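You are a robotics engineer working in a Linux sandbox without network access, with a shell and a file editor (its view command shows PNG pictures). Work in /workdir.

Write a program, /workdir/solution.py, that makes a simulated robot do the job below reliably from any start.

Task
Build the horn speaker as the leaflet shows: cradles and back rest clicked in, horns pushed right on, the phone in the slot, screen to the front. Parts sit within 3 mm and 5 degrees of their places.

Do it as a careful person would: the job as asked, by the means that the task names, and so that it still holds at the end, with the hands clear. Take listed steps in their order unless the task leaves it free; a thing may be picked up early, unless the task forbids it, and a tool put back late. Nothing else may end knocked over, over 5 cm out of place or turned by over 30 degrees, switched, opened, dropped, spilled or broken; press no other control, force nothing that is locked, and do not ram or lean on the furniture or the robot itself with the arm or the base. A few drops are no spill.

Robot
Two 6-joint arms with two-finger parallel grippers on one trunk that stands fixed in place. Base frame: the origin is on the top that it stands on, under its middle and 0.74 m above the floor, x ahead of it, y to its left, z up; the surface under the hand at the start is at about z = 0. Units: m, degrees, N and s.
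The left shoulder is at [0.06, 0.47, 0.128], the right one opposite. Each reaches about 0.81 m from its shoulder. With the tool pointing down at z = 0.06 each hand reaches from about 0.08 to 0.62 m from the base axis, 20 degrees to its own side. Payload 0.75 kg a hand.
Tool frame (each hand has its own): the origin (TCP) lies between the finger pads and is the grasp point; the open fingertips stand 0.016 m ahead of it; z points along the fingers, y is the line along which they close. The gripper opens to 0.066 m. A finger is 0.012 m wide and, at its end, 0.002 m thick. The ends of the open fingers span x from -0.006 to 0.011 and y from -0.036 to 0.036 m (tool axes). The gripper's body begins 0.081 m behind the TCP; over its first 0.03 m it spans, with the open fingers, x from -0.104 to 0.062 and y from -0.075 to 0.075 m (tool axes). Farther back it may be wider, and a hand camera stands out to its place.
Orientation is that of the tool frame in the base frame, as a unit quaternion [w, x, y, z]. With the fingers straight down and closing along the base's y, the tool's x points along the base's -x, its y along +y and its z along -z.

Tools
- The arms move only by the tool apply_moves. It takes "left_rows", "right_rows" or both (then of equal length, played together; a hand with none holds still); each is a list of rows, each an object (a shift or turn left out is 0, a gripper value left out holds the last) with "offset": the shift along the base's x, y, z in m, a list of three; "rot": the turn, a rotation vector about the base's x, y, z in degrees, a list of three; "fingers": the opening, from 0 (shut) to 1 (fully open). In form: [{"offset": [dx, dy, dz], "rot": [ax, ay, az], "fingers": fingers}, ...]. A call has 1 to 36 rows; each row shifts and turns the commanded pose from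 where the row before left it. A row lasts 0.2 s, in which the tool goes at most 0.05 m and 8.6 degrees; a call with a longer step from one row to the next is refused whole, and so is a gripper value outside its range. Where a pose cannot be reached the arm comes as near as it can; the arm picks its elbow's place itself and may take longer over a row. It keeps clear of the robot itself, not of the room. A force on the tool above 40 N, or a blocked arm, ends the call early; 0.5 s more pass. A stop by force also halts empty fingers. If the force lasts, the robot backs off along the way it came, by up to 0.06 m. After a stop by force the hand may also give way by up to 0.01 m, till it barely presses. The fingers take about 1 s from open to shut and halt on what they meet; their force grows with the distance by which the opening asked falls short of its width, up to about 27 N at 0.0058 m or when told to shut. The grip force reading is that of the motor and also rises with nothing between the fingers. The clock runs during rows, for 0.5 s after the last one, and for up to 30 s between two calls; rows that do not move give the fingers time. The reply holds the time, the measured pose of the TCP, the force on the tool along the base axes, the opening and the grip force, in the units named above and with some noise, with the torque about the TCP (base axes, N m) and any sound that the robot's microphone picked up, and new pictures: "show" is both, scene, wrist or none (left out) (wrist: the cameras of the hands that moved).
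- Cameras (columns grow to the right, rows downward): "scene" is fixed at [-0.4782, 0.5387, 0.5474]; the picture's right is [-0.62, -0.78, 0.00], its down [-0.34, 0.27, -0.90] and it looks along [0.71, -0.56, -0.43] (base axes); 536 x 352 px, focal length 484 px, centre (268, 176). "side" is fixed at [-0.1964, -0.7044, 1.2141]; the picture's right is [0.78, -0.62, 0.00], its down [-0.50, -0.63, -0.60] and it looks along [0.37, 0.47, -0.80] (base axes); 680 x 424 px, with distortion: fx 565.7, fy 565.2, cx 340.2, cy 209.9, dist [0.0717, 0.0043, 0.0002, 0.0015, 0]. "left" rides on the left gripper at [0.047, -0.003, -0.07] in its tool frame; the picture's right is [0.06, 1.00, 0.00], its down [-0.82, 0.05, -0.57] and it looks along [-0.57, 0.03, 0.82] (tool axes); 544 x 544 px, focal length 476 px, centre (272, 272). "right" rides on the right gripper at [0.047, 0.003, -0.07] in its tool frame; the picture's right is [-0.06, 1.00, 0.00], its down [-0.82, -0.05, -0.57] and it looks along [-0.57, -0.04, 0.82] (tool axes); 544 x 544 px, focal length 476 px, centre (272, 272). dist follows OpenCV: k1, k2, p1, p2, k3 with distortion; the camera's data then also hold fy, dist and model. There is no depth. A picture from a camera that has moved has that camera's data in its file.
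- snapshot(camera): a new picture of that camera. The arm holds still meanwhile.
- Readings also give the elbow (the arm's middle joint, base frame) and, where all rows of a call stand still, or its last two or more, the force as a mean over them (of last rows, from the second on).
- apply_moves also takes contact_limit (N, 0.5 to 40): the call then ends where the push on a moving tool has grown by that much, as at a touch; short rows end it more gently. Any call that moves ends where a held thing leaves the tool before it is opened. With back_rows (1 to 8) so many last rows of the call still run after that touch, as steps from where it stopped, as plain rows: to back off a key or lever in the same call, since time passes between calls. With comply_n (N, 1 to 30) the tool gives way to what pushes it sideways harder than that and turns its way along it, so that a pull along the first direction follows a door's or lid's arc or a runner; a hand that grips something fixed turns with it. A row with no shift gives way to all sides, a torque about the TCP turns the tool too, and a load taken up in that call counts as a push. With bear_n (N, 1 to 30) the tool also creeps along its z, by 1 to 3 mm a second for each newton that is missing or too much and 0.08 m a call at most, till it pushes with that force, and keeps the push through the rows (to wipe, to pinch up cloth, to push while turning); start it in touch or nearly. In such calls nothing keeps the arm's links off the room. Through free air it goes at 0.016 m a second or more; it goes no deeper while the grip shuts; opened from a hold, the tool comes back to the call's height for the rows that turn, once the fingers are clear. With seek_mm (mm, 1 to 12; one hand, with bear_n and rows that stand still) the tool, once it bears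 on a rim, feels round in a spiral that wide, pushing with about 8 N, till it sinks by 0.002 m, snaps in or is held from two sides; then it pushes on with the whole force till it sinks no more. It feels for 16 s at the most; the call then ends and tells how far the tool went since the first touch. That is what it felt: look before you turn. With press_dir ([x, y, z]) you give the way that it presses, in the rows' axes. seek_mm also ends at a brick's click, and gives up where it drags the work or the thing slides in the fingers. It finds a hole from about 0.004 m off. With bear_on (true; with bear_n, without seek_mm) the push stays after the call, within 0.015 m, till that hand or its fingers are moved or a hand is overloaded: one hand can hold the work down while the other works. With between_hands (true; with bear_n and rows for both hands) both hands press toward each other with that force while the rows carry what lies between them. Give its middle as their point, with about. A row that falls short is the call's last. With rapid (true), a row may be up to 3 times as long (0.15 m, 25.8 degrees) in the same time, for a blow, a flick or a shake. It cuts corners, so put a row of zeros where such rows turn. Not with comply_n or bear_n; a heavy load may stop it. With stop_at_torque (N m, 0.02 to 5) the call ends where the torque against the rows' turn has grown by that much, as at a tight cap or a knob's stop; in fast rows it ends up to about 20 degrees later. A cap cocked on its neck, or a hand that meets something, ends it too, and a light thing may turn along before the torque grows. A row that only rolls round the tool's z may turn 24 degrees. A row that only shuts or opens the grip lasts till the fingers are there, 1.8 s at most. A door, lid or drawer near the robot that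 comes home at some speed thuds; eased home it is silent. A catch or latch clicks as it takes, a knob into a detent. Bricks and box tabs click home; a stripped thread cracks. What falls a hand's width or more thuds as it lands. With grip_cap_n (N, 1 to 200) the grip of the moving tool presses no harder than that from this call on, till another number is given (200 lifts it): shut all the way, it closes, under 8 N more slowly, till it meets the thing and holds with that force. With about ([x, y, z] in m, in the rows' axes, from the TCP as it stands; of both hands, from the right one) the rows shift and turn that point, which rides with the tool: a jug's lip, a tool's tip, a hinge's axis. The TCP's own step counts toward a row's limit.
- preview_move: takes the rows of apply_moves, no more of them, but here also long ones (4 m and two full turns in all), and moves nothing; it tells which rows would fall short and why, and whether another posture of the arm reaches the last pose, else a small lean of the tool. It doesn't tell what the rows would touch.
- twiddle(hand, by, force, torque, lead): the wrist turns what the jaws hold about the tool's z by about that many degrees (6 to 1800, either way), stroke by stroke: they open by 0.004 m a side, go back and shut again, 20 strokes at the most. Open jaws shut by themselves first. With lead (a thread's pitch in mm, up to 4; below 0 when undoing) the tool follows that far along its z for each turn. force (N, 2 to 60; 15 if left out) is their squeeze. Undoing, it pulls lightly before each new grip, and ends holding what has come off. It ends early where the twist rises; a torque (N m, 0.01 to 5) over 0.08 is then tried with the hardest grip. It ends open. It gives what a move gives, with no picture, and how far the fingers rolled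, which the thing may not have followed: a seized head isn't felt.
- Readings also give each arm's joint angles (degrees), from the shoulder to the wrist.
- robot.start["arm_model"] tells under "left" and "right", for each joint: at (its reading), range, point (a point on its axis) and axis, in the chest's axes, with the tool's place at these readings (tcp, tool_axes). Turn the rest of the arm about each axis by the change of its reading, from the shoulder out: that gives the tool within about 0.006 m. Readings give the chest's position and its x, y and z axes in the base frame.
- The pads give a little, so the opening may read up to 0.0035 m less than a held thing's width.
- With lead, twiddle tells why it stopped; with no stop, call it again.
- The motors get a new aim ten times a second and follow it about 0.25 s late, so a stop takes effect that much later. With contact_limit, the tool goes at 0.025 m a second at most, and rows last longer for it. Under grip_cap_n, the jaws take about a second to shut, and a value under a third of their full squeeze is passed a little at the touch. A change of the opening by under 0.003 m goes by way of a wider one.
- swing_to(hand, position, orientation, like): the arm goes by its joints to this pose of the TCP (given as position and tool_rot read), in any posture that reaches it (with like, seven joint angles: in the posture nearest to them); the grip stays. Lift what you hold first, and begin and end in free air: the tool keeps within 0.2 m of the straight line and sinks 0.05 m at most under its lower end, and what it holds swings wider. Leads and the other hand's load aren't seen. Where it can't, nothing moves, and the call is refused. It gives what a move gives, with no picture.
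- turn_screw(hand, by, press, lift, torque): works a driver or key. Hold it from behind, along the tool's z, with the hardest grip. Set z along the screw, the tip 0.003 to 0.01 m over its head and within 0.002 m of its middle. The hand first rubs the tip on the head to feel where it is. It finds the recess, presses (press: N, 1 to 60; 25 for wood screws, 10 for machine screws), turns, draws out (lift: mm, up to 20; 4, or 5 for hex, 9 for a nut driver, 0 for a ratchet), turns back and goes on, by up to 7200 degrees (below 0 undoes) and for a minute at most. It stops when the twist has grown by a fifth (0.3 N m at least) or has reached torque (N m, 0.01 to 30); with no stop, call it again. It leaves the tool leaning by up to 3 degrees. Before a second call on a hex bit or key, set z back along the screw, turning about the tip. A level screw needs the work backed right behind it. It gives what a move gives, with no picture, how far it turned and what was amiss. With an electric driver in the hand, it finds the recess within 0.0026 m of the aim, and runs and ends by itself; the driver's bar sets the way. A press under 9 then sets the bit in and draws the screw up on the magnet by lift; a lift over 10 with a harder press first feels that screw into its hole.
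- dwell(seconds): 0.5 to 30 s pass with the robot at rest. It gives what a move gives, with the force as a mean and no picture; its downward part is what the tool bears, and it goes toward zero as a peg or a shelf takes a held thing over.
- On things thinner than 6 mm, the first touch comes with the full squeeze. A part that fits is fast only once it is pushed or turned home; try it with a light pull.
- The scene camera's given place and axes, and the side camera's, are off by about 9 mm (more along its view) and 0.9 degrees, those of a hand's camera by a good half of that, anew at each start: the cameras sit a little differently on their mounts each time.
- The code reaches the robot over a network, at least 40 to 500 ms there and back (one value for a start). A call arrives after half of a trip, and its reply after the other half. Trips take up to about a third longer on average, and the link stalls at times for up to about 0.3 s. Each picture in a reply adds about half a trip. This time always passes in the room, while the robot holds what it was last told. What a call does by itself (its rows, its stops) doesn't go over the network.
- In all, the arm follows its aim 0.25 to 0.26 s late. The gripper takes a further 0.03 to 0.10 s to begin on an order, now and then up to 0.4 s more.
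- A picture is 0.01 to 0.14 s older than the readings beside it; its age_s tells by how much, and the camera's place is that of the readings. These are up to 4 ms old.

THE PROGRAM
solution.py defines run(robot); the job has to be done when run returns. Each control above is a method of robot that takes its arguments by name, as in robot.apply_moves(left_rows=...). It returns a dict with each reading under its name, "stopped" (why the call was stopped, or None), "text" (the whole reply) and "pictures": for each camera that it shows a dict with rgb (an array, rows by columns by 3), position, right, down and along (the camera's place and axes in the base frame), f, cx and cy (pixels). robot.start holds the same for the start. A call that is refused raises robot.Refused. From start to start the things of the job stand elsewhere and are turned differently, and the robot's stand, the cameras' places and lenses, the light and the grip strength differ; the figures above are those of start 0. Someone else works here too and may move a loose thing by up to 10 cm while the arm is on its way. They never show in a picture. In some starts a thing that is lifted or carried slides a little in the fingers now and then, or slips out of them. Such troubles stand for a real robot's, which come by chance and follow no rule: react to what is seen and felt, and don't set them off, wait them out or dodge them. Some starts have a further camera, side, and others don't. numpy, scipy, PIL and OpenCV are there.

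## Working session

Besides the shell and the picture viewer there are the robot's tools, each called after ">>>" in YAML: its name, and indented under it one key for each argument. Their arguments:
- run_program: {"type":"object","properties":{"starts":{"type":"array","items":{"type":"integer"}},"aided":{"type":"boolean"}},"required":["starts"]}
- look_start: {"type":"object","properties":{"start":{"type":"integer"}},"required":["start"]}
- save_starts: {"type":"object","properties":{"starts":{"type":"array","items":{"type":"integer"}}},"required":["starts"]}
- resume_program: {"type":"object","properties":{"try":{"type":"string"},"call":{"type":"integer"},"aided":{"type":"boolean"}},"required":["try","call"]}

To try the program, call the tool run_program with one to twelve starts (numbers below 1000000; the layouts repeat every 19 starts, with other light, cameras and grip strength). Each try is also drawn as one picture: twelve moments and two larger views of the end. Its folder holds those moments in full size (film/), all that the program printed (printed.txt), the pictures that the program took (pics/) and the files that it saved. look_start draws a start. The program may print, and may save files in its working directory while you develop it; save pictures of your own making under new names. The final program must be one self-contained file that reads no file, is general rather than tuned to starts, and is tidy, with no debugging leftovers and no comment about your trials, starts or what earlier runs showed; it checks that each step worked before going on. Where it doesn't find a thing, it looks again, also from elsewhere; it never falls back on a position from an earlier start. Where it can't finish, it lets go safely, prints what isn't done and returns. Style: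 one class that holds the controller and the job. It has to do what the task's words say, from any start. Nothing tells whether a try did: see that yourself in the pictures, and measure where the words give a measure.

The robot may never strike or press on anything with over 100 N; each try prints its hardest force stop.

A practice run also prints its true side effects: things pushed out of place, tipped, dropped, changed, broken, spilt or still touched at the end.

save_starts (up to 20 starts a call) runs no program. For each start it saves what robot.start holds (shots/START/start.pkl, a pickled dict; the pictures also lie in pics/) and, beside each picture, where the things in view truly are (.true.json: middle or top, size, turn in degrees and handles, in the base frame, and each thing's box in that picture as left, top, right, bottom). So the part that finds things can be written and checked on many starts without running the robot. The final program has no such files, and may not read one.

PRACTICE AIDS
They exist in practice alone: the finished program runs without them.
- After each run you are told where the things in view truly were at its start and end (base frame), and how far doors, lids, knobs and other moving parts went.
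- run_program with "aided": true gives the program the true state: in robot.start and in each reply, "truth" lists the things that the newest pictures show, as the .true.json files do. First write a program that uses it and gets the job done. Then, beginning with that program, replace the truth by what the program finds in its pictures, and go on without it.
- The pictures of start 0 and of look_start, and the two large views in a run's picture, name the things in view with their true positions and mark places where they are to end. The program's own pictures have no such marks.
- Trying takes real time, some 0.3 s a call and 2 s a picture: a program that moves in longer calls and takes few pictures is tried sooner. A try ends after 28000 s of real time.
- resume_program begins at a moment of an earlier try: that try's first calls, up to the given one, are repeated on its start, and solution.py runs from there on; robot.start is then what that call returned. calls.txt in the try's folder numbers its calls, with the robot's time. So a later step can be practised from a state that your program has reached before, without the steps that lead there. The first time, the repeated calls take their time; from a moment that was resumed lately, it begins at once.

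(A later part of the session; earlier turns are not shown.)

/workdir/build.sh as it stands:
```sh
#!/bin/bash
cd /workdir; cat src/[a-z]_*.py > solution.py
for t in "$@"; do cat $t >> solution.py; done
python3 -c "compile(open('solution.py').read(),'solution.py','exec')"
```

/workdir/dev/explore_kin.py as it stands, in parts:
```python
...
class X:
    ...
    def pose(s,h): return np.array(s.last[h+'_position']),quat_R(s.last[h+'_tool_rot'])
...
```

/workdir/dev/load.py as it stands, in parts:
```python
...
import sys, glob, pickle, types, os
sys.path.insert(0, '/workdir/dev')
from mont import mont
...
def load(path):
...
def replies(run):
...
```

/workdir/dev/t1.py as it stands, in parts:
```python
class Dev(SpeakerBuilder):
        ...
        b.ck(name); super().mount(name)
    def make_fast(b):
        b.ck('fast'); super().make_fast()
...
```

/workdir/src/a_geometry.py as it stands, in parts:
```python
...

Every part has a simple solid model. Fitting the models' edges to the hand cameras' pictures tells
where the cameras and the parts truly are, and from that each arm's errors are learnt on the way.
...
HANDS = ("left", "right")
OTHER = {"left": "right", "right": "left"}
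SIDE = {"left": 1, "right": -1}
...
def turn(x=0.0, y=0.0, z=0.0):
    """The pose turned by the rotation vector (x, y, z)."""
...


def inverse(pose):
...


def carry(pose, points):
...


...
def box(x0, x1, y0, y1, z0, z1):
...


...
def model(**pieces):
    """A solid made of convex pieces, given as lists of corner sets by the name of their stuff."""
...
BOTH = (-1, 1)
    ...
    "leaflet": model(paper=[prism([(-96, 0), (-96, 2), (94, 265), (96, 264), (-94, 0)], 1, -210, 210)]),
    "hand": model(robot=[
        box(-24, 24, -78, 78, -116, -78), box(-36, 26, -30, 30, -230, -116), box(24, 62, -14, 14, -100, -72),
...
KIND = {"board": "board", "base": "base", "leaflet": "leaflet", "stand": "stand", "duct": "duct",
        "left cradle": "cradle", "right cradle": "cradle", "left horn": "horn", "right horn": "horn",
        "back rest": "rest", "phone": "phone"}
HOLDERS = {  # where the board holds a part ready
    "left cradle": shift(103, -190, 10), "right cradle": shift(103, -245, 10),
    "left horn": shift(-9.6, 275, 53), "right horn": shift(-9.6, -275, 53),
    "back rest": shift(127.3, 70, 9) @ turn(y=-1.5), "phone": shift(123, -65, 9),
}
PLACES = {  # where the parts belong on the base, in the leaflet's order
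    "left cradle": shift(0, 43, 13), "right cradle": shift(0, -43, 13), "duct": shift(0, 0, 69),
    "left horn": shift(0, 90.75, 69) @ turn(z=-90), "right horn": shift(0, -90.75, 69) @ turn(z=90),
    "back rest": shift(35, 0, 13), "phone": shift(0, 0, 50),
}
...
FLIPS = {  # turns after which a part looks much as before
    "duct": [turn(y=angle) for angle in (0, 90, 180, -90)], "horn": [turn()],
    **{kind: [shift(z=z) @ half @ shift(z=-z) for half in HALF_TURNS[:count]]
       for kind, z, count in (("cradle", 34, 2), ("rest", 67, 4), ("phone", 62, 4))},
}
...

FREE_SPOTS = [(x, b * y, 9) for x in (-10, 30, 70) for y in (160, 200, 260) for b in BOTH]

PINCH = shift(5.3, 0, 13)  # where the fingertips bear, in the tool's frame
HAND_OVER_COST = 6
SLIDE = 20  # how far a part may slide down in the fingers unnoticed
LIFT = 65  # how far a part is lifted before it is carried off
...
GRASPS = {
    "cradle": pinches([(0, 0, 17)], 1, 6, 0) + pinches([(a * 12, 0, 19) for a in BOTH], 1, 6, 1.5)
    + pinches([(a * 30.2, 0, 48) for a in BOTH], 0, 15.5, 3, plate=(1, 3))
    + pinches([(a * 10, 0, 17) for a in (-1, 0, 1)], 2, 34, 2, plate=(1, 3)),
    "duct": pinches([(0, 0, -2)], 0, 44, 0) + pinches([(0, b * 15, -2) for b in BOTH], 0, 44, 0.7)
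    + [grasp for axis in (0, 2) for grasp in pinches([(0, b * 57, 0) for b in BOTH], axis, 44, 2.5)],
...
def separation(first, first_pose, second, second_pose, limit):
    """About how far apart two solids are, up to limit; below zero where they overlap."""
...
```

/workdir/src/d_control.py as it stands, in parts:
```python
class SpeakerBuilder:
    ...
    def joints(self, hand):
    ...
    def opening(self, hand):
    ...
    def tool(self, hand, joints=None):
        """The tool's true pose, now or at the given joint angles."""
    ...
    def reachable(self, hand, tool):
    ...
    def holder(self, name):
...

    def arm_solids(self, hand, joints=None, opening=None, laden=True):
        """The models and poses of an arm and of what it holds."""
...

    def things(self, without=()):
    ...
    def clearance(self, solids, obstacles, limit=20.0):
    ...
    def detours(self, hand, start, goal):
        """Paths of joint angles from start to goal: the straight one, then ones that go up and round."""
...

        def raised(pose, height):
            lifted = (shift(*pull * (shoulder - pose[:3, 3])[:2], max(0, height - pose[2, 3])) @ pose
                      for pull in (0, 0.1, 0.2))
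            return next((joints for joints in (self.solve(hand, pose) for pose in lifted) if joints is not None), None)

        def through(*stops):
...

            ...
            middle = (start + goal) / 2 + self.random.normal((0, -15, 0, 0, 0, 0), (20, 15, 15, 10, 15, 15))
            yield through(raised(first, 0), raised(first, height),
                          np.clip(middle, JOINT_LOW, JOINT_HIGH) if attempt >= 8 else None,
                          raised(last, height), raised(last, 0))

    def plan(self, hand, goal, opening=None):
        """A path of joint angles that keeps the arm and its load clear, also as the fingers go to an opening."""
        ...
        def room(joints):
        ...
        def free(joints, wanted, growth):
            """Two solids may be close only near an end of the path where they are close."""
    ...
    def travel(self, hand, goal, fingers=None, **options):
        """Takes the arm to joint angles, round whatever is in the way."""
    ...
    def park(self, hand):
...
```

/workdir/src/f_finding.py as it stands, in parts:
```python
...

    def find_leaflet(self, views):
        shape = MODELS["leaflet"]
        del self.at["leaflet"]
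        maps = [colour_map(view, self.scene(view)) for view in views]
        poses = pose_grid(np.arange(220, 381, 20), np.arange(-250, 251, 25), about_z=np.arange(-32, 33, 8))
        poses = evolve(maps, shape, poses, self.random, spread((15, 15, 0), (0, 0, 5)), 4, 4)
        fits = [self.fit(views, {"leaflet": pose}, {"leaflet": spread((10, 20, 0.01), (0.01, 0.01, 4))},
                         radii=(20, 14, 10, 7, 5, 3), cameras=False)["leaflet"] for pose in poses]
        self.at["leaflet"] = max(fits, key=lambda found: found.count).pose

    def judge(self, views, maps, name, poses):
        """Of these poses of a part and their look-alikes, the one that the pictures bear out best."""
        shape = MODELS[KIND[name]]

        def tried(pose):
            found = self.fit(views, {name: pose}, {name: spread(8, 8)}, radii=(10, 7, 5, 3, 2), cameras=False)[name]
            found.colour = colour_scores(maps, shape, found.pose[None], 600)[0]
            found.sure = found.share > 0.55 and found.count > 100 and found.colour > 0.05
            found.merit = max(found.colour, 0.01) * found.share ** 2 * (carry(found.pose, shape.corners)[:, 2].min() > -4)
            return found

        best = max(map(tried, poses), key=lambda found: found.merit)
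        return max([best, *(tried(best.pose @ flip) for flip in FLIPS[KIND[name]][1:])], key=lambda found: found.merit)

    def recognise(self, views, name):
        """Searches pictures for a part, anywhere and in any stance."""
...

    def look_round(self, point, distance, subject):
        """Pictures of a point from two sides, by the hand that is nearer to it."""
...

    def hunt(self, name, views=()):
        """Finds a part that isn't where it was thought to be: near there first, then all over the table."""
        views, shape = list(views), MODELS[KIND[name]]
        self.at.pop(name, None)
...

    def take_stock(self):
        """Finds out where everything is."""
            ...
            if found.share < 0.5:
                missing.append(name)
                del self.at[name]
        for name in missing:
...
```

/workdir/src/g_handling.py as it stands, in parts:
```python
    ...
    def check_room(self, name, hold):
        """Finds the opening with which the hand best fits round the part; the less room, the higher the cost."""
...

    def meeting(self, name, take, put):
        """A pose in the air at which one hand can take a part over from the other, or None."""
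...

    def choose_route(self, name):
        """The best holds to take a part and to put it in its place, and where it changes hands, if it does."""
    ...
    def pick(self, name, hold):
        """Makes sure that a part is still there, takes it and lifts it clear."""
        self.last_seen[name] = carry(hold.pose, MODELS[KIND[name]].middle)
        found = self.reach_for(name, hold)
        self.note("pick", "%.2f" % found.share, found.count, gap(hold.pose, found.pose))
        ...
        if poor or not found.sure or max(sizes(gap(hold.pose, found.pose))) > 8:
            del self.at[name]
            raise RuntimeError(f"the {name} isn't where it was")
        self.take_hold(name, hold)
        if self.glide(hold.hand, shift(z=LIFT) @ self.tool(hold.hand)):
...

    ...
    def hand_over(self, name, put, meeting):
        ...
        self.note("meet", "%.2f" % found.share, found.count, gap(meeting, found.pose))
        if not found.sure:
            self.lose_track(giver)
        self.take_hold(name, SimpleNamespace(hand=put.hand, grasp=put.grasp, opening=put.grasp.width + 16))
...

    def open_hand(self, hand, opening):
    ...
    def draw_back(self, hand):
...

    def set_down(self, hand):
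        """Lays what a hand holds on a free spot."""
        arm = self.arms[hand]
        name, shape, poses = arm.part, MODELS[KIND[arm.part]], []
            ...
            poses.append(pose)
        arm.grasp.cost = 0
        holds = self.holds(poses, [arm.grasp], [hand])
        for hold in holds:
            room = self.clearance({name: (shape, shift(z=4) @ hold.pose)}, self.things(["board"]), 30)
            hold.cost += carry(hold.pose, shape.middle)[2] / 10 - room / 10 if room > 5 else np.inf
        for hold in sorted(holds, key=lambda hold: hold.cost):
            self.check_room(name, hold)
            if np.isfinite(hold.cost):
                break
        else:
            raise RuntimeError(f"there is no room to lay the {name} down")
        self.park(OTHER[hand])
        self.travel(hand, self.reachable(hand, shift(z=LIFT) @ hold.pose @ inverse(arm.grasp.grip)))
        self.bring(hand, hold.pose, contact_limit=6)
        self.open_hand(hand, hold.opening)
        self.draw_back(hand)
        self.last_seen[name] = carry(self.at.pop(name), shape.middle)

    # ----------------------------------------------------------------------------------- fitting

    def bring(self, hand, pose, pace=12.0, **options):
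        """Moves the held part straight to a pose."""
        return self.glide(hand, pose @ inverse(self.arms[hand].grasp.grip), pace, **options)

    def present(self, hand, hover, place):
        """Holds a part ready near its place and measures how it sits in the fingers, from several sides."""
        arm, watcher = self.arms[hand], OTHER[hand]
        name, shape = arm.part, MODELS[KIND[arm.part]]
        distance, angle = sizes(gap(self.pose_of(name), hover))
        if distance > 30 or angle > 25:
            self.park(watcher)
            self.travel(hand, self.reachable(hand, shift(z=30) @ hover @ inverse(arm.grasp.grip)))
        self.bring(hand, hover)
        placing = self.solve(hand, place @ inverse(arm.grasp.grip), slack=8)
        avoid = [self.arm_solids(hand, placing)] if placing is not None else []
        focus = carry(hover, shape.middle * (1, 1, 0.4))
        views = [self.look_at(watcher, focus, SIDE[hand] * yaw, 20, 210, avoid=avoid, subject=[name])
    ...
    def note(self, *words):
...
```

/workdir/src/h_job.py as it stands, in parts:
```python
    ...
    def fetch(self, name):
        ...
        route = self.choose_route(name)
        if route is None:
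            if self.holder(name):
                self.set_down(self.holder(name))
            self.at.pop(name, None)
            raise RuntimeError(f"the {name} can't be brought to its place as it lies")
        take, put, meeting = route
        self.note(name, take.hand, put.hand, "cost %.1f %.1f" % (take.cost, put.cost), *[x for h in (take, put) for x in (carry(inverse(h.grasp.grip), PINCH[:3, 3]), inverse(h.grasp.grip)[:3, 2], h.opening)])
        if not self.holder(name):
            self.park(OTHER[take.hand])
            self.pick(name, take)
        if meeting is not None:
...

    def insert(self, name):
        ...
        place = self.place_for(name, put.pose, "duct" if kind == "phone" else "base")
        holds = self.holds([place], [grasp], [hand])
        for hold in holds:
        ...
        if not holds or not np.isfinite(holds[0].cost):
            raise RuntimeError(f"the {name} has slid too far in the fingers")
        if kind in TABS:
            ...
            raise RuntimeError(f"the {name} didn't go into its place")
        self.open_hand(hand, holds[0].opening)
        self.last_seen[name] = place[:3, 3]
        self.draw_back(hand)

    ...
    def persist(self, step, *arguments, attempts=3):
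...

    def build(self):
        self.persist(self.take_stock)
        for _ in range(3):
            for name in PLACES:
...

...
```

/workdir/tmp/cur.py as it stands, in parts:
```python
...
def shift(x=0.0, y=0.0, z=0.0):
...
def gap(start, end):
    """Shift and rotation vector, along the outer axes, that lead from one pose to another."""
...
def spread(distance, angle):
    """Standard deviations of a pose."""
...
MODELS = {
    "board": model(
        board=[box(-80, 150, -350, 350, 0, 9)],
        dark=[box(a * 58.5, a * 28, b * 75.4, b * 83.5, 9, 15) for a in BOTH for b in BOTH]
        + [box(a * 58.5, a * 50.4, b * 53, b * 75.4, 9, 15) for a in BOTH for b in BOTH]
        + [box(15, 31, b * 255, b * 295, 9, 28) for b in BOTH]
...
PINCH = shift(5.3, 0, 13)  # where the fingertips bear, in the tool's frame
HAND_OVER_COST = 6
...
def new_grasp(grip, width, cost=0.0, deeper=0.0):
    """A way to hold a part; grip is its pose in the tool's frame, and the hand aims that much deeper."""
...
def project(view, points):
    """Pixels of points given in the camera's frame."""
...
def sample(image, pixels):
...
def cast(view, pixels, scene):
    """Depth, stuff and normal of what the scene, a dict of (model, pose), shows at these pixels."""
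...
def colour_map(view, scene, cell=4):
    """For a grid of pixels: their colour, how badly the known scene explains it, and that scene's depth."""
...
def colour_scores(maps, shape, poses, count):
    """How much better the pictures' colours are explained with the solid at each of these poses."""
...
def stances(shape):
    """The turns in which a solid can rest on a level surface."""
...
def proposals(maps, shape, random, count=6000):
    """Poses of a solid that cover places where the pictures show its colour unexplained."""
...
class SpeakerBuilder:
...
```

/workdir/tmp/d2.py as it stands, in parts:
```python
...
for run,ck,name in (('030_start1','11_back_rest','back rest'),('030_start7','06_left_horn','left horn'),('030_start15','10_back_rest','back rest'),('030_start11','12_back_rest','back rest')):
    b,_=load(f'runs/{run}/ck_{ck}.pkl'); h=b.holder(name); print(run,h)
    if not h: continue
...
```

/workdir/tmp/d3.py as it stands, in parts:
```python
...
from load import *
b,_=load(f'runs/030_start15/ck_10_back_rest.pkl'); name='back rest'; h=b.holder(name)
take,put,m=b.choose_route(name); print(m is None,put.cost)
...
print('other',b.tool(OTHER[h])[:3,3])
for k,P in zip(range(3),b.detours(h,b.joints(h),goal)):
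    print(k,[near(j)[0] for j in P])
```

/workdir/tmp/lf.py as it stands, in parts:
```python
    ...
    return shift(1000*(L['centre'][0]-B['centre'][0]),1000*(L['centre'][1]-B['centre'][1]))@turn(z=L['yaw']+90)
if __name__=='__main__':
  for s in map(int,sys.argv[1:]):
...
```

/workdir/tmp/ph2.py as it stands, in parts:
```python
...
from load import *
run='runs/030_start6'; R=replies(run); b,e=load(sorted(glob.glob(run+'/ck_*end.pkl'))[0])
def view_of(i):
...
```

```bash
cd /workdir && cat > tmp/ed.py <<'E'
def sub(f,a,b):
    s=open('/workdir/src/'+f).read(); assert s.count(a)==1,(f,a,s.count(a)); open('/workdir/src/'+f,'w').write(s.replace(a,b))
def between(f,a,b,new):
    s=open('/workdir/src/'+f).read(); assert s.count(a)==1,(f,a,s.count(a)); i=s.index(a); j=s.index(b,i); open('/workdir/src/'+f,'w').write(s[:i]+new+s[j:])
E
python3 - <<'E'
import sys; sys.path.insert(0,'tmp')
from ed import *
sub('d_control.py','''        def raised(pose, height):
            lifted = (shift(*pull * (shoulder - pose[:3, 3])[:2], max(0, height - pose[2, 3])) @ pose
                      for pull in (0, 0.1, 0.2))''','''        def raised(pose, height, pulls=(0, 0.1, 0.2)):
            lifted = (shift(*pull * (shoulder - pose[:3, 3])[:2], max(0, height - pose[2, 3])) @ pose for pull in pulls)''')
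sub('d_control.py','''            yield through(raised(first, 0), raised(first, height),
                          np.clip(middle, JOINT_LOW, JOINT_HIGH) if attempt >= 8 else None,
                          raised(last, height), raised(last, 0))''','''            aside = [raised(pose, height, self.random.uniform(0.1, 0.5, 3)) for pose in (first, last)]
            between = [] if attempt < 8 else aside if attempt % 3 else [np.clip(middle, JOINT_LOW, JOINT_HIGH)]
            yield through(raised(first, 0), raised(first, height), *between, raised(last, height), raised(last, 0))''')

# leaflet
between('f_finding.py','    def find_leaflet(','    def judge(','''    def find_leaflet(self, views):
        """Finds the standing leaflet, which the arms have to keep clear of."""
        shape, doubt = MODELS["leaflet"], spread((10, 20, 0.01), (0.01, 0.01, 4))

        def best_fit(poses, radii):
            fits = [self.fit(views, {"leaflet": pose}, {"leaflet": doubt}, radii, cameras=False) for pose in poses]
            return max((found["leaflet"] for found in fits), key=lambda found: found.count)

        del self.at["leaflet"]
        maps = [colour_map(view, self.scene(view)) for view in views]
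        grid = pose_grid(np.arange(220, 381, 15), np.arange(-250, 251, 25), about_z=np.arange(-32, 33, 4))
        found = best_fit(evolve(maps, shape, grid, self.random, spread((12, 15, 0), (0, 0, 3)), 4, 24), (20, 14, 10, 7, 5, 3))
        if found.share < 0.45:
            scores = colour_scores(maps, shape, grid, 600)
            found = best_fit([found.pose, *grid[np.argsort(-scores)[:60:4]]], (30, 20, 14, 10, 7, 5, 3))
        self.at["leaflet"] = best_fit([found.pose @ shift(y=y) for y in range(-90, 91, 15)], (14, 7, 3)).pose

''')
E
python3 tmp/d2.py; cat > tmp/lf2.py <<'E'
from lf import *
for s in map(int,sys.argv[1:]):
    b,e=load(f'tmp/stock_{s}.pkl'); V=e['views']; T=true_leaflet(s); t=time.time(); b.random=np.random.default_rng(s)
    b.find_leaflet(V); print(s,gap(T,b.at['leaflet'])[[0,1,5]],'%.0fs'%(time.time()-t))
E
(OMP_NUM_THREADS=1 python3 tmp/lf2.py 0 1 6 7 8 & sleep 2; OMP_NUM_THREADS=1 python3 tmp/lf2.py 13 10 11 14 15; wait)
```

```text
030_start1 left
0 [ 2.29 -2.19  0.26] 10s
1 [ 1.28  0.02 -0.37] 10s
6 [  1.36 -10.46   0.32] 9s
7 [ 1.47 -1.39 -0.16] 9s
8 [  0.58 -11.54  -0.08] 10s
13 [ 1.8  -2.86  0.05] 9s
10 [  3.27 -10.59  -0.21] 9s
11 [1.79 2.23 0.48] 9s
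14 [ 1.89 -1.23  0.52] 10s
15 [ 2.47 -1.1   0.02] 9sTraceback (most recent call last):
  File "/workdir/tmp/d2.py", line 12, in <module>
    t=time.time(); P=b.plan(h,goal); print(len(P),'%.1fs'%(time.time()-t),[round(b.clearance(b.arm_solids(h,j),b.things(),40)) for j in P])
                     ~~~~~~^^^^^^^^
  File "/workdir/tmp/cur.py", line 877, in plan
    raise RuntimeError(f"the {hand} arm finds no free way")
RuntimeError: the left arm finds no free way
```

```bash
cd /workdir && sed -i "s/030_start15\/ck_10_back_rest/030_start1\/ck_11_back_rest/; s/range(3)/range(6)/; s/\[near(j)\[0\] for j in P\]/[n for n in (near(j)[0] for j in P) if n[0]<16]/" tmp/d3.py && python3 tmp/d3.py
```

```text
False 1.5524024231278595
[-67.  38.  66.  18.  78. -19.] [120.   2. 102.] [(6, 'back rest', 'phone'), (6, 'slid', 'phone'), (11, 'slid', 'left cradle')]
[ -69.    7.   88.  -16.   49. -149.] [  8. -17. 253.] [(60, 'back rest', 'base'), (60, 'back rest', 'board'), (60, 'back rest', 'duct')]
other [  47.64 -416.28  257.74]
0 [(5, 'back rest', 'phone'), (0, 'slid', 'left cradle'), (-1, 'slid', 'left cradle'), (-4, 'slid', 'duct'), (-9, 'slid', 'duct'), (-4, 'slid', 'duct'), (1, 'slid', 'duct'), (6, 'slid', 'phone'), (8, 'slid', 'phone'), (12, 'slid', 'phone')]
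1 [(6, 'back rest', 'phone'), (7, 'back rest', 'phone'), (5, 'back rest', 'phone'), (3, 'back rest', 'phone'), (1, 'slid', 'phone'), (2, 'slid', 'phone'), (2, 'slid', 'phone'), (2, 'slid', 'phone'), (4, 'slid', 'phone'), (8, 'slid', 'phone'), (13, 'slid', 'phone')]
2 [(5, 'back rest', 'phone'), (4, 'back rest', 'phone'), (4, 'back rest', 'phone'), (5, 'slid', 'phone'), (6, 'slid', 'phone'), (11, 'slid', 'phone'), (10, 'slid', 'phone'), (11, 'slid', 'phone'), (13, 'slid', 'phone')]
3 [(4, 'back rest', 'phone'), (3, 'back rest', 'phone'), (3, 'back rest', 'phone'), (2, 'back rest', 'phone'), (2, 'slid', 'phone'), (4, 'slid', 'phone'), (8, 'slid', 'phone'), (14, 'slid', 'phone')]
4 [(3, 'back rest', 'phone'), (2, 'back rest', 'phone'), (3, 'back rest', 'phone'), (2, 'back rest', 'phone'), (1, 'slid', 'phone'), (2, 'slid', 'phone'), (2, 'slid', 'phone'), (5, 'slid', 'phone'), (10, 'slid', 'phone')]
5 [(5, 'back rest', 'phone'), (2, 'back rest', 'phone'), (1, 'back rest', 'phone'), (0, 'slid', 'phone'), (0, 'slid', 'phone'), (1, 'slid', 'phone'), (3, 'slid', 'phone'), (7, 'slid', 'phone'), (11, 'slid', 'phone')]
```

```bash
cd /workdir && python3 - <<'E'
import sys; sys.path.insert(0,'tmp')
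from ed import *
between('d_control.py','        yield through()\n','    def plan(','''        def climb(pose, height):
            return [raised(pose, level) for level in (*np.arange(pose[2, 3], height - 10, 30), height)]

        yield through()
        for attempt in range(50):
            height, back = 140 + 50 * (attempt % 4), 60 * (attempt // 4 % 2)
            first, last = (self.tool(hand, joints) @ shift(z=-back) for joints in (start, goal))
            middle = (start + goal) / 2 + self.random.normal((0, -15, 0, 0, 0, 0), (20, 15, 15, 10, 15, 15))
            aside = [raised(pose, height, self.random.uniform(0.1, 0.5, 3)) for pose in (first, last)]
            between = [] if attempt < 8 else aside if attempt % 3 else [np.clip(middle, JOINT_LOW, JOINT_HIGH)]
            yield through(*climb(first, height), *between, *climb(last, height)[::-1])

''')
between('d_control.py','        def free(joints, wanted, growth):','        raise RuntimeError(f"the {hand} arm finds no free way")','''        def free(joints, wanted, share, growth):
            """Two solids may be close only near an end of the path at which they are close."""
            near = np.minimum(*(np.minimum(there - 1.5, share * there) + growth * np.abs(joints - end).max()
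                                for end, there in ends))
            return (room(joints) >= np.minimum(near, wanted)).all()

        for care in ((15, 1, 0.7), (12, 0.7, 0.3), (7, 0.4, 0.05)):
            for path in self.detours(hand, start, goal):
                if all(free(path[i], *care) for i in self.random.permutation(len(path))):
                    return path
''')
E
python3 tmp/d2.py
```

```text
030_start1 left
33 5.5s [6, 7, 7, 11, 15, 21, 31, 40, 40, 40, 40, 40, 40, 40, 40, 40, 40, 40, 40, 40, 40, 40, 40, 40, 40, 40, 40, 40, 40, 40, 40, 40, 40]
030_start7 left
11 4.8s [40, 40, 40, 37, 35, 28, 27, 26, 25, 20, 13]
030_start15 left
48 7.1s [19, 28, 34, 37, 40, 40, 40, 40, 40, 40, 40, 40, 40, 40, 40, 40, 40, 40, 40, 40, 40, 40, 40, 40, 40, 40, 40, 40, 40, 40, 36, 37, 38, 39, 38, 37, 36, 33, 30, 27, 23, 20, 17, 16, 10, 10, 10, 10]
030_start11 right
24 2.1s [40, 40, 40, 40, 40, 40, 40, 40, 40, 40, 40, 40, 40, 40, 37, 34, 34, 35, 27, 20, 16, 10, 10, 10]
```

```bash
cd /workdir && python3 - <<'E'
import sys; sys.path.insert(0,'tmp')
from ed import *
sub('a_geometry.py','''FREE_SPOTS = [(x, b * y, 9) for x in (-10, 30, 70) for y in (160, 200, 260) for b in BOTH]
''','''# The phone's lens and earpiece: where they are, how far along the phone their ground lies, darker or lighter.
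PHONE_MARKS = (((4.1, 0, 112), 7, -1), ((-4.1, 0, 117.6), 2.7, 1))

FREE_SPOTS = [(x, b * y, 9 * (x > -80)) for x in (-130, -20, 40, 100) for y in (170, 215, 270) for b in BOTH]
''')
sub('a_geometry.py','''    "hand": model(''','''    "work space": model(paper=[box(-55, 55, -205, 205, 9, 100)]),
    "hand": model(''')
sub('d_control.py','''    def arm_solids(self''','''    def forget(self, name):
        """Gives up what is known of a part's pose, but for where to look for it."""
        if name in self.at:
            self.last_seen[name] = carry(self.at.pop(name), MODELS[KIND[name]].middle)

    def arm_solids(self''')
sub('f_finding.py','''    def judge(self''','''    def phone_marks(self, views, pose):
        """How often the phone's lens and earpiece are seen where a pose has them, less how often they are missed."""
        votes = 0
        for view, (spot, reach, sign) in itertools.product(views, PHONE_MARKS):
            seen = inverse(view.pose) @ pose
            line = carry(seen, spot + np.outer(np.linspace(-reach, reach, 9), (0, 0, 1)))
            pixels, distance = project(view, line), np.linalg.norm(line[4])
            facing = -np.sign(spot[0]) * seen[:3, 0] @ line[4] / distance
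            if (facing > distance / 900 and ((pixels > 0) & (pixels < view.size)).all()
                    and (cast(view, pixels, self.scene(view, {"phone": pose}))[0] > line[:, 2] - 2).all()):
                light = sign * np.log(sample(view.image, pixels).mean(1) + 8)
                votes += np.clip((light[2:7].max() - max(light[0], light[-1])) / 0.2 - 1, -1, 1)
        return votes

    def judge(self''')
sub('f_finding.py','''min() > -4)
            return found
''','''min() > -4)
            if name == "phone":
                found.merit *= 1.3 ** (self.phone_marks(views, found.pose) + found.pose[2, 2])
            return found
''')
between('f_finding.py','    def recognise(','    def look_round(','''    def recognise(self, views, name, shunned=()):
        """Searches pictures for a part in any stance, anywhere but at the shunned points."""
        shape = MODELS[KIND[name]]
        self.at.pop(name, None)
        maps = [colour_map(view, self.scene(view)) for view in views]
        poses = proposals(maps, shape, self.random)
        for point in shunned:
            far = np.linalg.norm(poses[:, :3, :3] @ shape.middle + poses[:, :3, 3] - point, axis=1) > 60
            poses = poses[far] if far.any() else poses
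        return self.judge(views, maps, name, evolve(maps, shape, poses, self.random, spread(12, 15), 7, 30))

''')
between('f_finding.py','        views, shape = list(views), MODELS[KIND[name]]','    def take_stock(','''        views, shape, shunned = list(views), MODELS[KIND[name]], []
        self.forget(name)
        if not views:
            views = self.look_round(np.r_[self.last_seen[name][:2], 25], 330, [])
        further = itertools.chain(*map(self.lookouts, HANDS[::1 if self.last_seen[name][1] > 0 else -1]))
        while True:
            found = self.recognise(views, name, shunned) if views else None
            if found and found.colour > 0.05:
                self.at[name] = found.pose
                close = self.look_round(carry(found.pose, shape.middle), 230, [name])
                views = views[-8:] + close
                found = self.recognise(views, name, shunned)
                self.note("hunt", name, carry(found.pose, shape.middle), found.pose[2, :3], "%.2f %.2f" % (found.share, found.colour), found.count)
                if found.sure and close:
                    self.at[name] = found.pose
                    return
                if found.share < 0.35:
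                    shunned.append(carry(found.pose, shape.middle))
            more = list(itertools.islice(further, 2))
            if not more:
                raise RuntimeError(f"the {name} is nowhere to be seen")
            views = views[-8:] + more

''')
sub('f_finding.py','''                missing.append(name)
                del self.at[name]''','''                missing.append(name)
                self.forget(name)''')

sub('g_handling.py','''    def meeting(self''','''    def best_hold(self, name, holds):
        """The hold that costs least with the room taken into account, or None if none has room."""
        best, least = None, np.inf
        for hold in sorted(holds, key=lambda hold: hold.cost):
            if hold.cost >= least:
                break
            self.check_room(name, hold)
            if hold.cost < least:
                best, least = hold, hold.cost
        return best

    def best_take(self, name):
        return self.best_hold(name, self.holds([self.at[name]], GRASPS[KIND[name]]))

    def meeting(self''')
sub('g_handling.py','''            del self.at[name]
            raise RuntimeError(f"the {name} isn't where it was")''','''            self.forget(name)
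            raise RuntimeError(f"the {name} isn't where it was")''')
sub('g_handling.py','''        self.last_seen[name] = carry(hold.pose, MODELS[KIND[name]].middle)
        found = self.reach_for''','''        self.park(OTHER[hold.hand])
        found = self.reach_for''')
between('g_handling.py','        arm.grasp.cost = 0\n','    # ----------------------------------------------------------------------------------- fitting','''        arm.grasp.cost = 0
        holds = self.holds(poses, [arm.grasp], [hand])
        others = [*self.things(["board"]).values(), (MODELS["work space"], np.eye(4))]
        for hold in holds:
            free = self.clearance({name: (shape, shift(z=4) @ hold.pose)}, self.things(), 6) > 5
            room = min(separation(shape, hold.pose, *other, 40) for other in others) if free else -np.inf
            hold.cost += (carry(hold.pose, shape.middle)[2] + 40 - room) / 10
        hold = self.best_hold(name, holds)
        if hold is None:
            raise RuntimeError(f"there is no room to lay the {name} down")
        self.note("set down", carry(hold.pose, shape.middle), hold.pose[:3, 2], "%.1f" % hold.cost)
        self.park(OTHER[hand])
        self.travel(hand, self.reachable(hand, shift(z=LIFT) @ hold.pose @ inverse(arm.grasp.grip)))
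        self.measure([self.photograph(hand)], name)
        self.bring(hand, shift(z=12) @ hold.pose)
        for _ in range(2):
            if not self.bring(hand, hold.pose, contact_limit=8):
                break
        self.open_hand(hand, hold.opening)
        self.draw_back(hand)
        self.forget(name)

    def lay_aside(self, name):
        """Moves a part that is awkward to get at, or to hold, to a free spot."""
        if not self.holder(name):
            if name not in self.at:
                self.hunt(name)
            take = self.best_take(name)
            if take is None:
                self.forget(name)
                raise RuntimeError(f"the {name} can't be got hold of as it lies")
            self.pick(name, take)
        self.set_down(self.holder(name))
        self.hunt(name)

''')
between('h_job.py','        if route is None:\n','        take, put, meeting = route','''        if route is None:
            self.lay_aside(name)
            raise RuntimeError(f"the {name} had to be laid aside first")
''')
sub('h_job.py','''            self.park(OTHER[take.hand])
            self.pick(name, take)''','''            self.pick(name, take)''')
between('h_job.py','        holds = self.holds([place], [grasp], [hand])','            raise RuntimeError(f"the {name} has slid too far','''        hold = self.best_hold(name, self.holds([place], [grasp], [hand]))
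        if hold is None:
''')
sub('h_job.py','''        self.open_hand(hand, holds[0].opening)
        self.last_seen[name] = place[:3, 3]
''','''        self.open_hand(hand, hold.opening)
''')
sub('h_job.py','''            if not found.sure:
                del self.at[name]''','''            if not found.sure:
                self.forget(name)''')
sub('h_job.py','''                else:
                    del self.at[name]
''','''                else:
                    self.forget(name)
        if "phone" in self.placed and self.phone_marks(views, self.at["phone"]) < -1.5:
            self.at["phone"] = self.judge(views, [colour_map(view, self.scene(view)) for view in views], "phone",
                                          [self.at["phone"]]).pose
''')
sub('h_job.py','''    def build(self):
        self.persist(self.take_stock)
''','''    def hemmed_in(self, name):
        """Whether a part will be much harder to get at once the parts before it are mounted."""
        now, at = self.best_take(name), self.at
        earlier = itertools.takewhile(lambda each: each != name, PLACES)
        self.at = {**at, **{each: at["base"] @ PLACES[each] for each in earlier}}
        later, self.at = self.best_take(name), at
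        return now is not None and (later is None or later.cost > now.cost + 2)

    def build(self):
        self.persist(self.take_stock)
        for name in PLACES:
            if self.hemmed_in(name):
                self.persist(self.lay_aside, name, attempts=6)
''')
E
cat > tmp/d4.py <<'E'
import sys; sys.path.insert(0,'/workdir/dev')
from load import *
def views_of(b,R,calls):
    V=[]
    for i in calls:
        b.readings=R[i][2]; h=list(b.readings['pictures'])[0]
        v=b.new_view(b.readings['pictures'][h],h); v.joints={e:b.joints(e) for e in HANDS}; v.openings={e:b.opening(e) for e in HANDS}; b.expect(v); b.locate(v); V.append(v)
    return V
if __name__=='__main__':
  for run,ck,calls in (('030_start6','12_end',(383,385,393,395)),('030_start11','16_fast',(484,486,489,491)),('030_start11','14_phone',range(406,415))):
    R=replies('runs/'+run); b,_=load(f'runs/{run}/ck_{ck}.pkl'); V=views_of(b,R,[i for i in calls if R[i][1].get('show')])
    p=b.at.get('phone',HOLDERS['phone']); p=b.fit(V,{'phone':p},{'phone':spread(2,2)},cameras=False)['phone'].pose
    print(run,ck,len(V),[np.array([b.phone_marks([v],p@f) for v in V]) for f in FLIPS['phone']])
    if 'phone' not in b.at: f=b.recognise(V,'phone'); print(gap(HOLDERS['phone'],f.pose),f.share)
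E
python3 tmp/d4.py
```

```text
030_start6 12_end 4 [array([1., 1., 1., 1.], dtype=float32), array([0, 0, 0, 0]), array([0, 0, 0, 0]), array([-0.99, -0.79, -1.  , -0.51], dtype=float32)]
030_start11 16_fast 4 [array([-1.  , -0.94, -1.  , -0.96], dtype=float32), array([0, 0, 0, 0]), array([0, 0, 0, 0]), array([-1.  , -0.99, -1.  , -0.73], dtype=float32)]
030_start11 14_phone 4 [array([1., 0., 1., 0.]), array([0, 0, 0, 0]), array([0, 0, 0, 0]), array([-1.  ,  0.  ,  0.39,  0.  ])]
[ 0.04  0.49  0.1   0.01 -0.3   0.01] 0.8786359077231695
```

```bash
cd /workdir && python3 - <<'E'
import sys; sys.path.insert(0,'tmp')
from ed import *
sub('g_handling.py','''    def set_down(self, hand):
        """Lays what a hand holds on a free spot."""
''','''    def free_spot(self, hand):
        """The best hold for laying down what a hand holds: low, and well clear of the other things."""
''')
sub('g_handling.py','''        hold = self.best_hold(name, holds)
        if hold is None:
            raise RuntimeError(f"there is no room to lay the {name} down")
        self.note("set down", carry(hold.pose, shape.middle), hold.pose[:3, 2], "%.1f" % hold.cost)
''','''        return self.best_hold(name, holds)

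    def set_down(self, hand):
        """Lays what a hand holds on a free spot."""
        arm, hold = self.arms[hand], self.free_spot(hand)
        name = arm.part
        if hold is None:
            raise RuntimeError(f"there is no room to lay the {name} down")
        self.note("set down", hold.pose[:3, 3], hold.pose[:3, 2], "%.1f" % hold.cost)
''')
E
cat > tmp/rs4.py <<'E'
import sys; sys.path.insert(0,'/workdir/dev')
from lf import *
D=pickle.load(open('tmp/rests.pkl','rb')); name='back rest'
def desc(h): return '%s %.1f %s %s %s'%(h.hand,h.cost,carry(inverse(h.grasp.grip), PINCH[:3, 3]).round(1), inverse(h.grasp.grip)[:3, 2].round(1),h.opening) if h else None
for s in map(int,sys.argv[1:]):
    d=D[s]; b,_=load(f'runs/030_start13/ck_01_left_cradle.pkl'); t=time.time()
    b.footing=b.at['stand']=d['footing']; b.at['leaflet']=true_leaflet(s); b.at[name]=d['rest']; b.at['duct']=d['duct']
    hem=[n for n in PLACES if b.hemmed_in(n)]; print(s,hem,'%.0fs'%(time.time()-t))
    take=b.best_take(name); print('  take',desc(take))
    if hem:
        a=b.arms[take.hand]; a.part=name; a.grasp=new_grasp(take.grasp.grip,44); del b.at[name]
        h=b.free_spot(take.hand); print('  spot',carry(h.pose,(0,0,63)),h.pose[:3,2],h.pose[:3,0],desc(h),'%.0fs'%(time.time()-t)); a.part=None; b.at[name]=shift(z=-2)@h.pose
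        print('  duct',desc(b.best_take('duct')),d['duct'][:3,3])
    for n in list(PLACES)[:5]: b.at[n]=PLACES[n]
    r=b.choose_route(name); print('  route',r and (desc(r[0]),desc(r[1])),'%.0fs'%(time.time()-t))
E
(OMP_NUM_THREADS=1 python3 tmp/rs4.py 1 2 12 15 > tmp/o1 & sleep 2; OMP_NUM_THREADS=1 python3 tmp/rs4.py 13 16 18; wait; cat tmp/o1)
```

```text
13 ['back rest'] 13s
  take left 2.8 [ 0.  0. 40.] [-1.  0.  0.] 58.0
  spot [-130.   -211.78   20.51] [-0.   -0.97  0.25] [0.   0.25 0.97] left 1.3 [ 0.  0. 40.] [-1.  0.  0.] 64.0 17s
  duct left 0.2 [ 0.  0. -2.] [ 0.  0. -1.] 64.0 [103.35 260.21  35.  ]
  route ('right 0.1 [ 0.  0. 65.] [-1.   0.  -0.2] 64.0', 'left 1.3 [ 0.  0. 95.] [ 0.  0. -1.] 64.0') 21s
16 [] 9s
  take left 0.8 [ 0.  0. 80.] [-0.9  0.   0.3] 58.0
  route ('left 1.1 [ 0.  0. 40.] [-0.9  0.   0.3] 64.0', 'right 1.6 [ 0.  0. 95.] [ 0.2  0.  -1. ] 64.0') 14s
18 [] 9s
  take left 1.1 [ 0.  0. 40.] [-1.  0.  0.] 58.0
  route ('left 2.3 [ 0.  0. 40.] [-1.   0.  -0.2] 52.0', 'right 1.7 [ 0.  0. 95.] [ 0.2  0.  -1. ] 64.0') 15s
1 ['back rest'] 12s
  take right 2.1 [ 0.  0. 80.] [-0.9  0.  -0.3] 64.0
  spot [-130.   -218.22   20.51] [0.   0.97 0.25] [-0.   -0.25  0.97] right 0.9 [ 0.  0. 80.] [-0.9  0.  -0.3] 64.0 16s
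  duct left 0.4 [ 0.  0. -2.] [ 0.  0. -1.] 64.0 [ -4.02 150.11  35.  ]
  route ('left 3.3 [ 0.  0. 80.] [-0.6  0.  -0.8] 64.0', 'left 4.0 [ 0.  0. 80.] [-0.6  0.  -0.8] 58.0') 19s
2 [] 9s
  take left 1.3 [ 0.  0. 40.] [-1.  0.  0.] 64.0
  route ('right 1.6 [ 0.  0. 52.] [-1.   0.   0.2] 64.0', 'left 1.3 [ 0.  0. 95.] [ 0.  0. -1.] 64.0') 15s
12 [] 8s
  take left 0.3 [ 0.  0. 65.] [ 0.  0. -1.] 64.0
  route ('left 1.6 [ 0.  0. 95.] [ 0.  0. -1.] 64.0', 'left 1.4 [ 0.  0. 95.] [ 0.  0. -1.] 64.0') 13s
15 [] 8s
  take left 0.1 [ 0.  0. 65.] [-1.  0. -0.] 64.0
  route ('left 8.0 [-0.  0. 95.] [-0.5  0.  -0.9] 64.0', 'left 2.8 [-0.  0. 95.] [-0.5  0.  -0.9] 64.0') 12s
```

```bash
cd /workdir && python3 - <<'E'
import sys; sys.path.insert(0,'tmp')
from ed import *
sub('a_geometry.py','HAND_OVER_COST = 6','HAND_OVER_COST = 4')
sub('g_handling.py','''            hold.cost += (carry(hold.pose, shape.middle)[2] + 40 - room) / 10
''','''            middle = carry(hold.pose, shape.middle)
            hold.cost += (middle[2] + 40 - room) / 10 + abs(middle[1] - 215 * SIDE[hand]) / 200
''')
E
cat > tmp/mc.py <<'E'
import sys; sys.path.insert(0,'/workdir/dev')
from lf import *
rng=np.random.default_rng(0)
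for name,ck in (('back rest','08_back_rest'),('phone','08_back_rest'),('left cradle','01_left_cradle'))[int(sys.argv[1]):int(sys.argv[2])]:
    b,_=load(f'runs/030_start13/ck_{ck}.pkl'); b.at['leaflet']=shift(290); shape=MODELS[KIND[name]]
    if name=='phone': b.at['back rest']=PLACES['back rest']
    if name=='left cradle': b.at['back rest']=HOLDERS['back rest']
    S=stances(shape); H=[(s@shape.middle)[2]-(shape.corners@s.T)[:,2].min() for s in S]; S=[s for s,h in zip(S,H) if h<min(H)+13]
    res=[]
    for k in range(25):
        while True:
            p=turn(z=rng.uniform(0,360)); p[:3,:3]=p[:3,:3]@S[rng.integers(len(S))]
            xy=HOLDERS[name][:2,3]+rng.normal(0,45,2); p[:3,3]=np.r_[xy,9*(xy[0]<150)]-np.r_[carry(p,shape.middle)[:2],carry(p,shape.corners)[:,2].min()]
            if b.clearance({name:(shape,shift(z=2)@p)},b.things([name]))>1.5: break
        b.at[name]=p; h=b.best_take(name); res.append('%s:%s'%(xy.round().astype(int),'%.0f'%h.cost if h else 'NONE'))
    print(name,' '.join(res))
E
(OMP_NUM_THREADS=1 python3 tmp/mc.py 0 1 > tmp/o1 & sleep 2; OMP_NUM_THREADS=1 python3 tmp/mc.py 1 3; wait; cat tmp/o1)
```

```text
phone [ 134 -139]:4 [130   7]:4 [270 -69]:NONE [ 134 -143]:4 [  46 -145]:7 [128   6]:4 [ 120 -138]:5 [ 264 -185]:9 [257 -44]:NONE [ 261 -103]:NONE [121   8]:4 [  -6 -180]:5 [  65 -128]:6 [  -9 -129]:9 [  86 -145]:9 [ 101 -132]:6 [ 127 -144]:4 [ 129 -143]:4 [ -14 -137]:NONE [  82 -147]:NONE [123   6]:5 [ 118 -136]:6 [ 129 -144]:4 [  41 -153]:6 [  37 -143]:6
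left cradle [  31 -179]:7 [  88 -325]:7 [  43 -161]:8 [  68 -126]:7 [ 135 -134]:7 [  60 -134]:8 [   0 -184]:7 [  23 -205]:7 [ -15 -181]:7 [  33 -142]:7 [ 214 -252]:8 [  41 -121]:8 [   0 -208]:8 [ 108 -301]:7 [ 275 -176]:NONE [ 202 -223]:8 [ 213 -248]:8 [  52 -140]:8 [  25 -208]:9 [ -38 -175]:7 [  60 -136]:7 [  17 -205]:7 [  56 -118]:7 [ -34 -182]:8 [  59 -134]:8
back rest [121 105]:NONE [ 75 148]:1 [116 141]:0 [114  46]:NONE [129 111]:5 [120   4]:4 [ 88 208]:1 [105 149]:3 [110 185]:0 [119   6]:3 [ 58 161]:6 [121 128]:1 [104 152]:5 [133 106]:12 [146  14]:1 [117 172]:1 [121 122]:3 [120  12]:1 [ 80 181]:2 [119  59]:NONE [118 101]:NONE [105  63]:6 [114 120]:3 [75 82]:NONE [257  62]:NONE
```

```bash
cd /workdir
python3 - <<'E'
s=open('dev/t1.py').read()
s=s.replace("    def make_fast(b):","    def lay_aside(b, name):\n        b.ck('aside'); super().lay_aside(name)\n    def make_fast(b):")
open('dev/t1.py','w').write(s)
E
./build.sh dev/rec.py dev/t1.py
```

```text
(no output)
```

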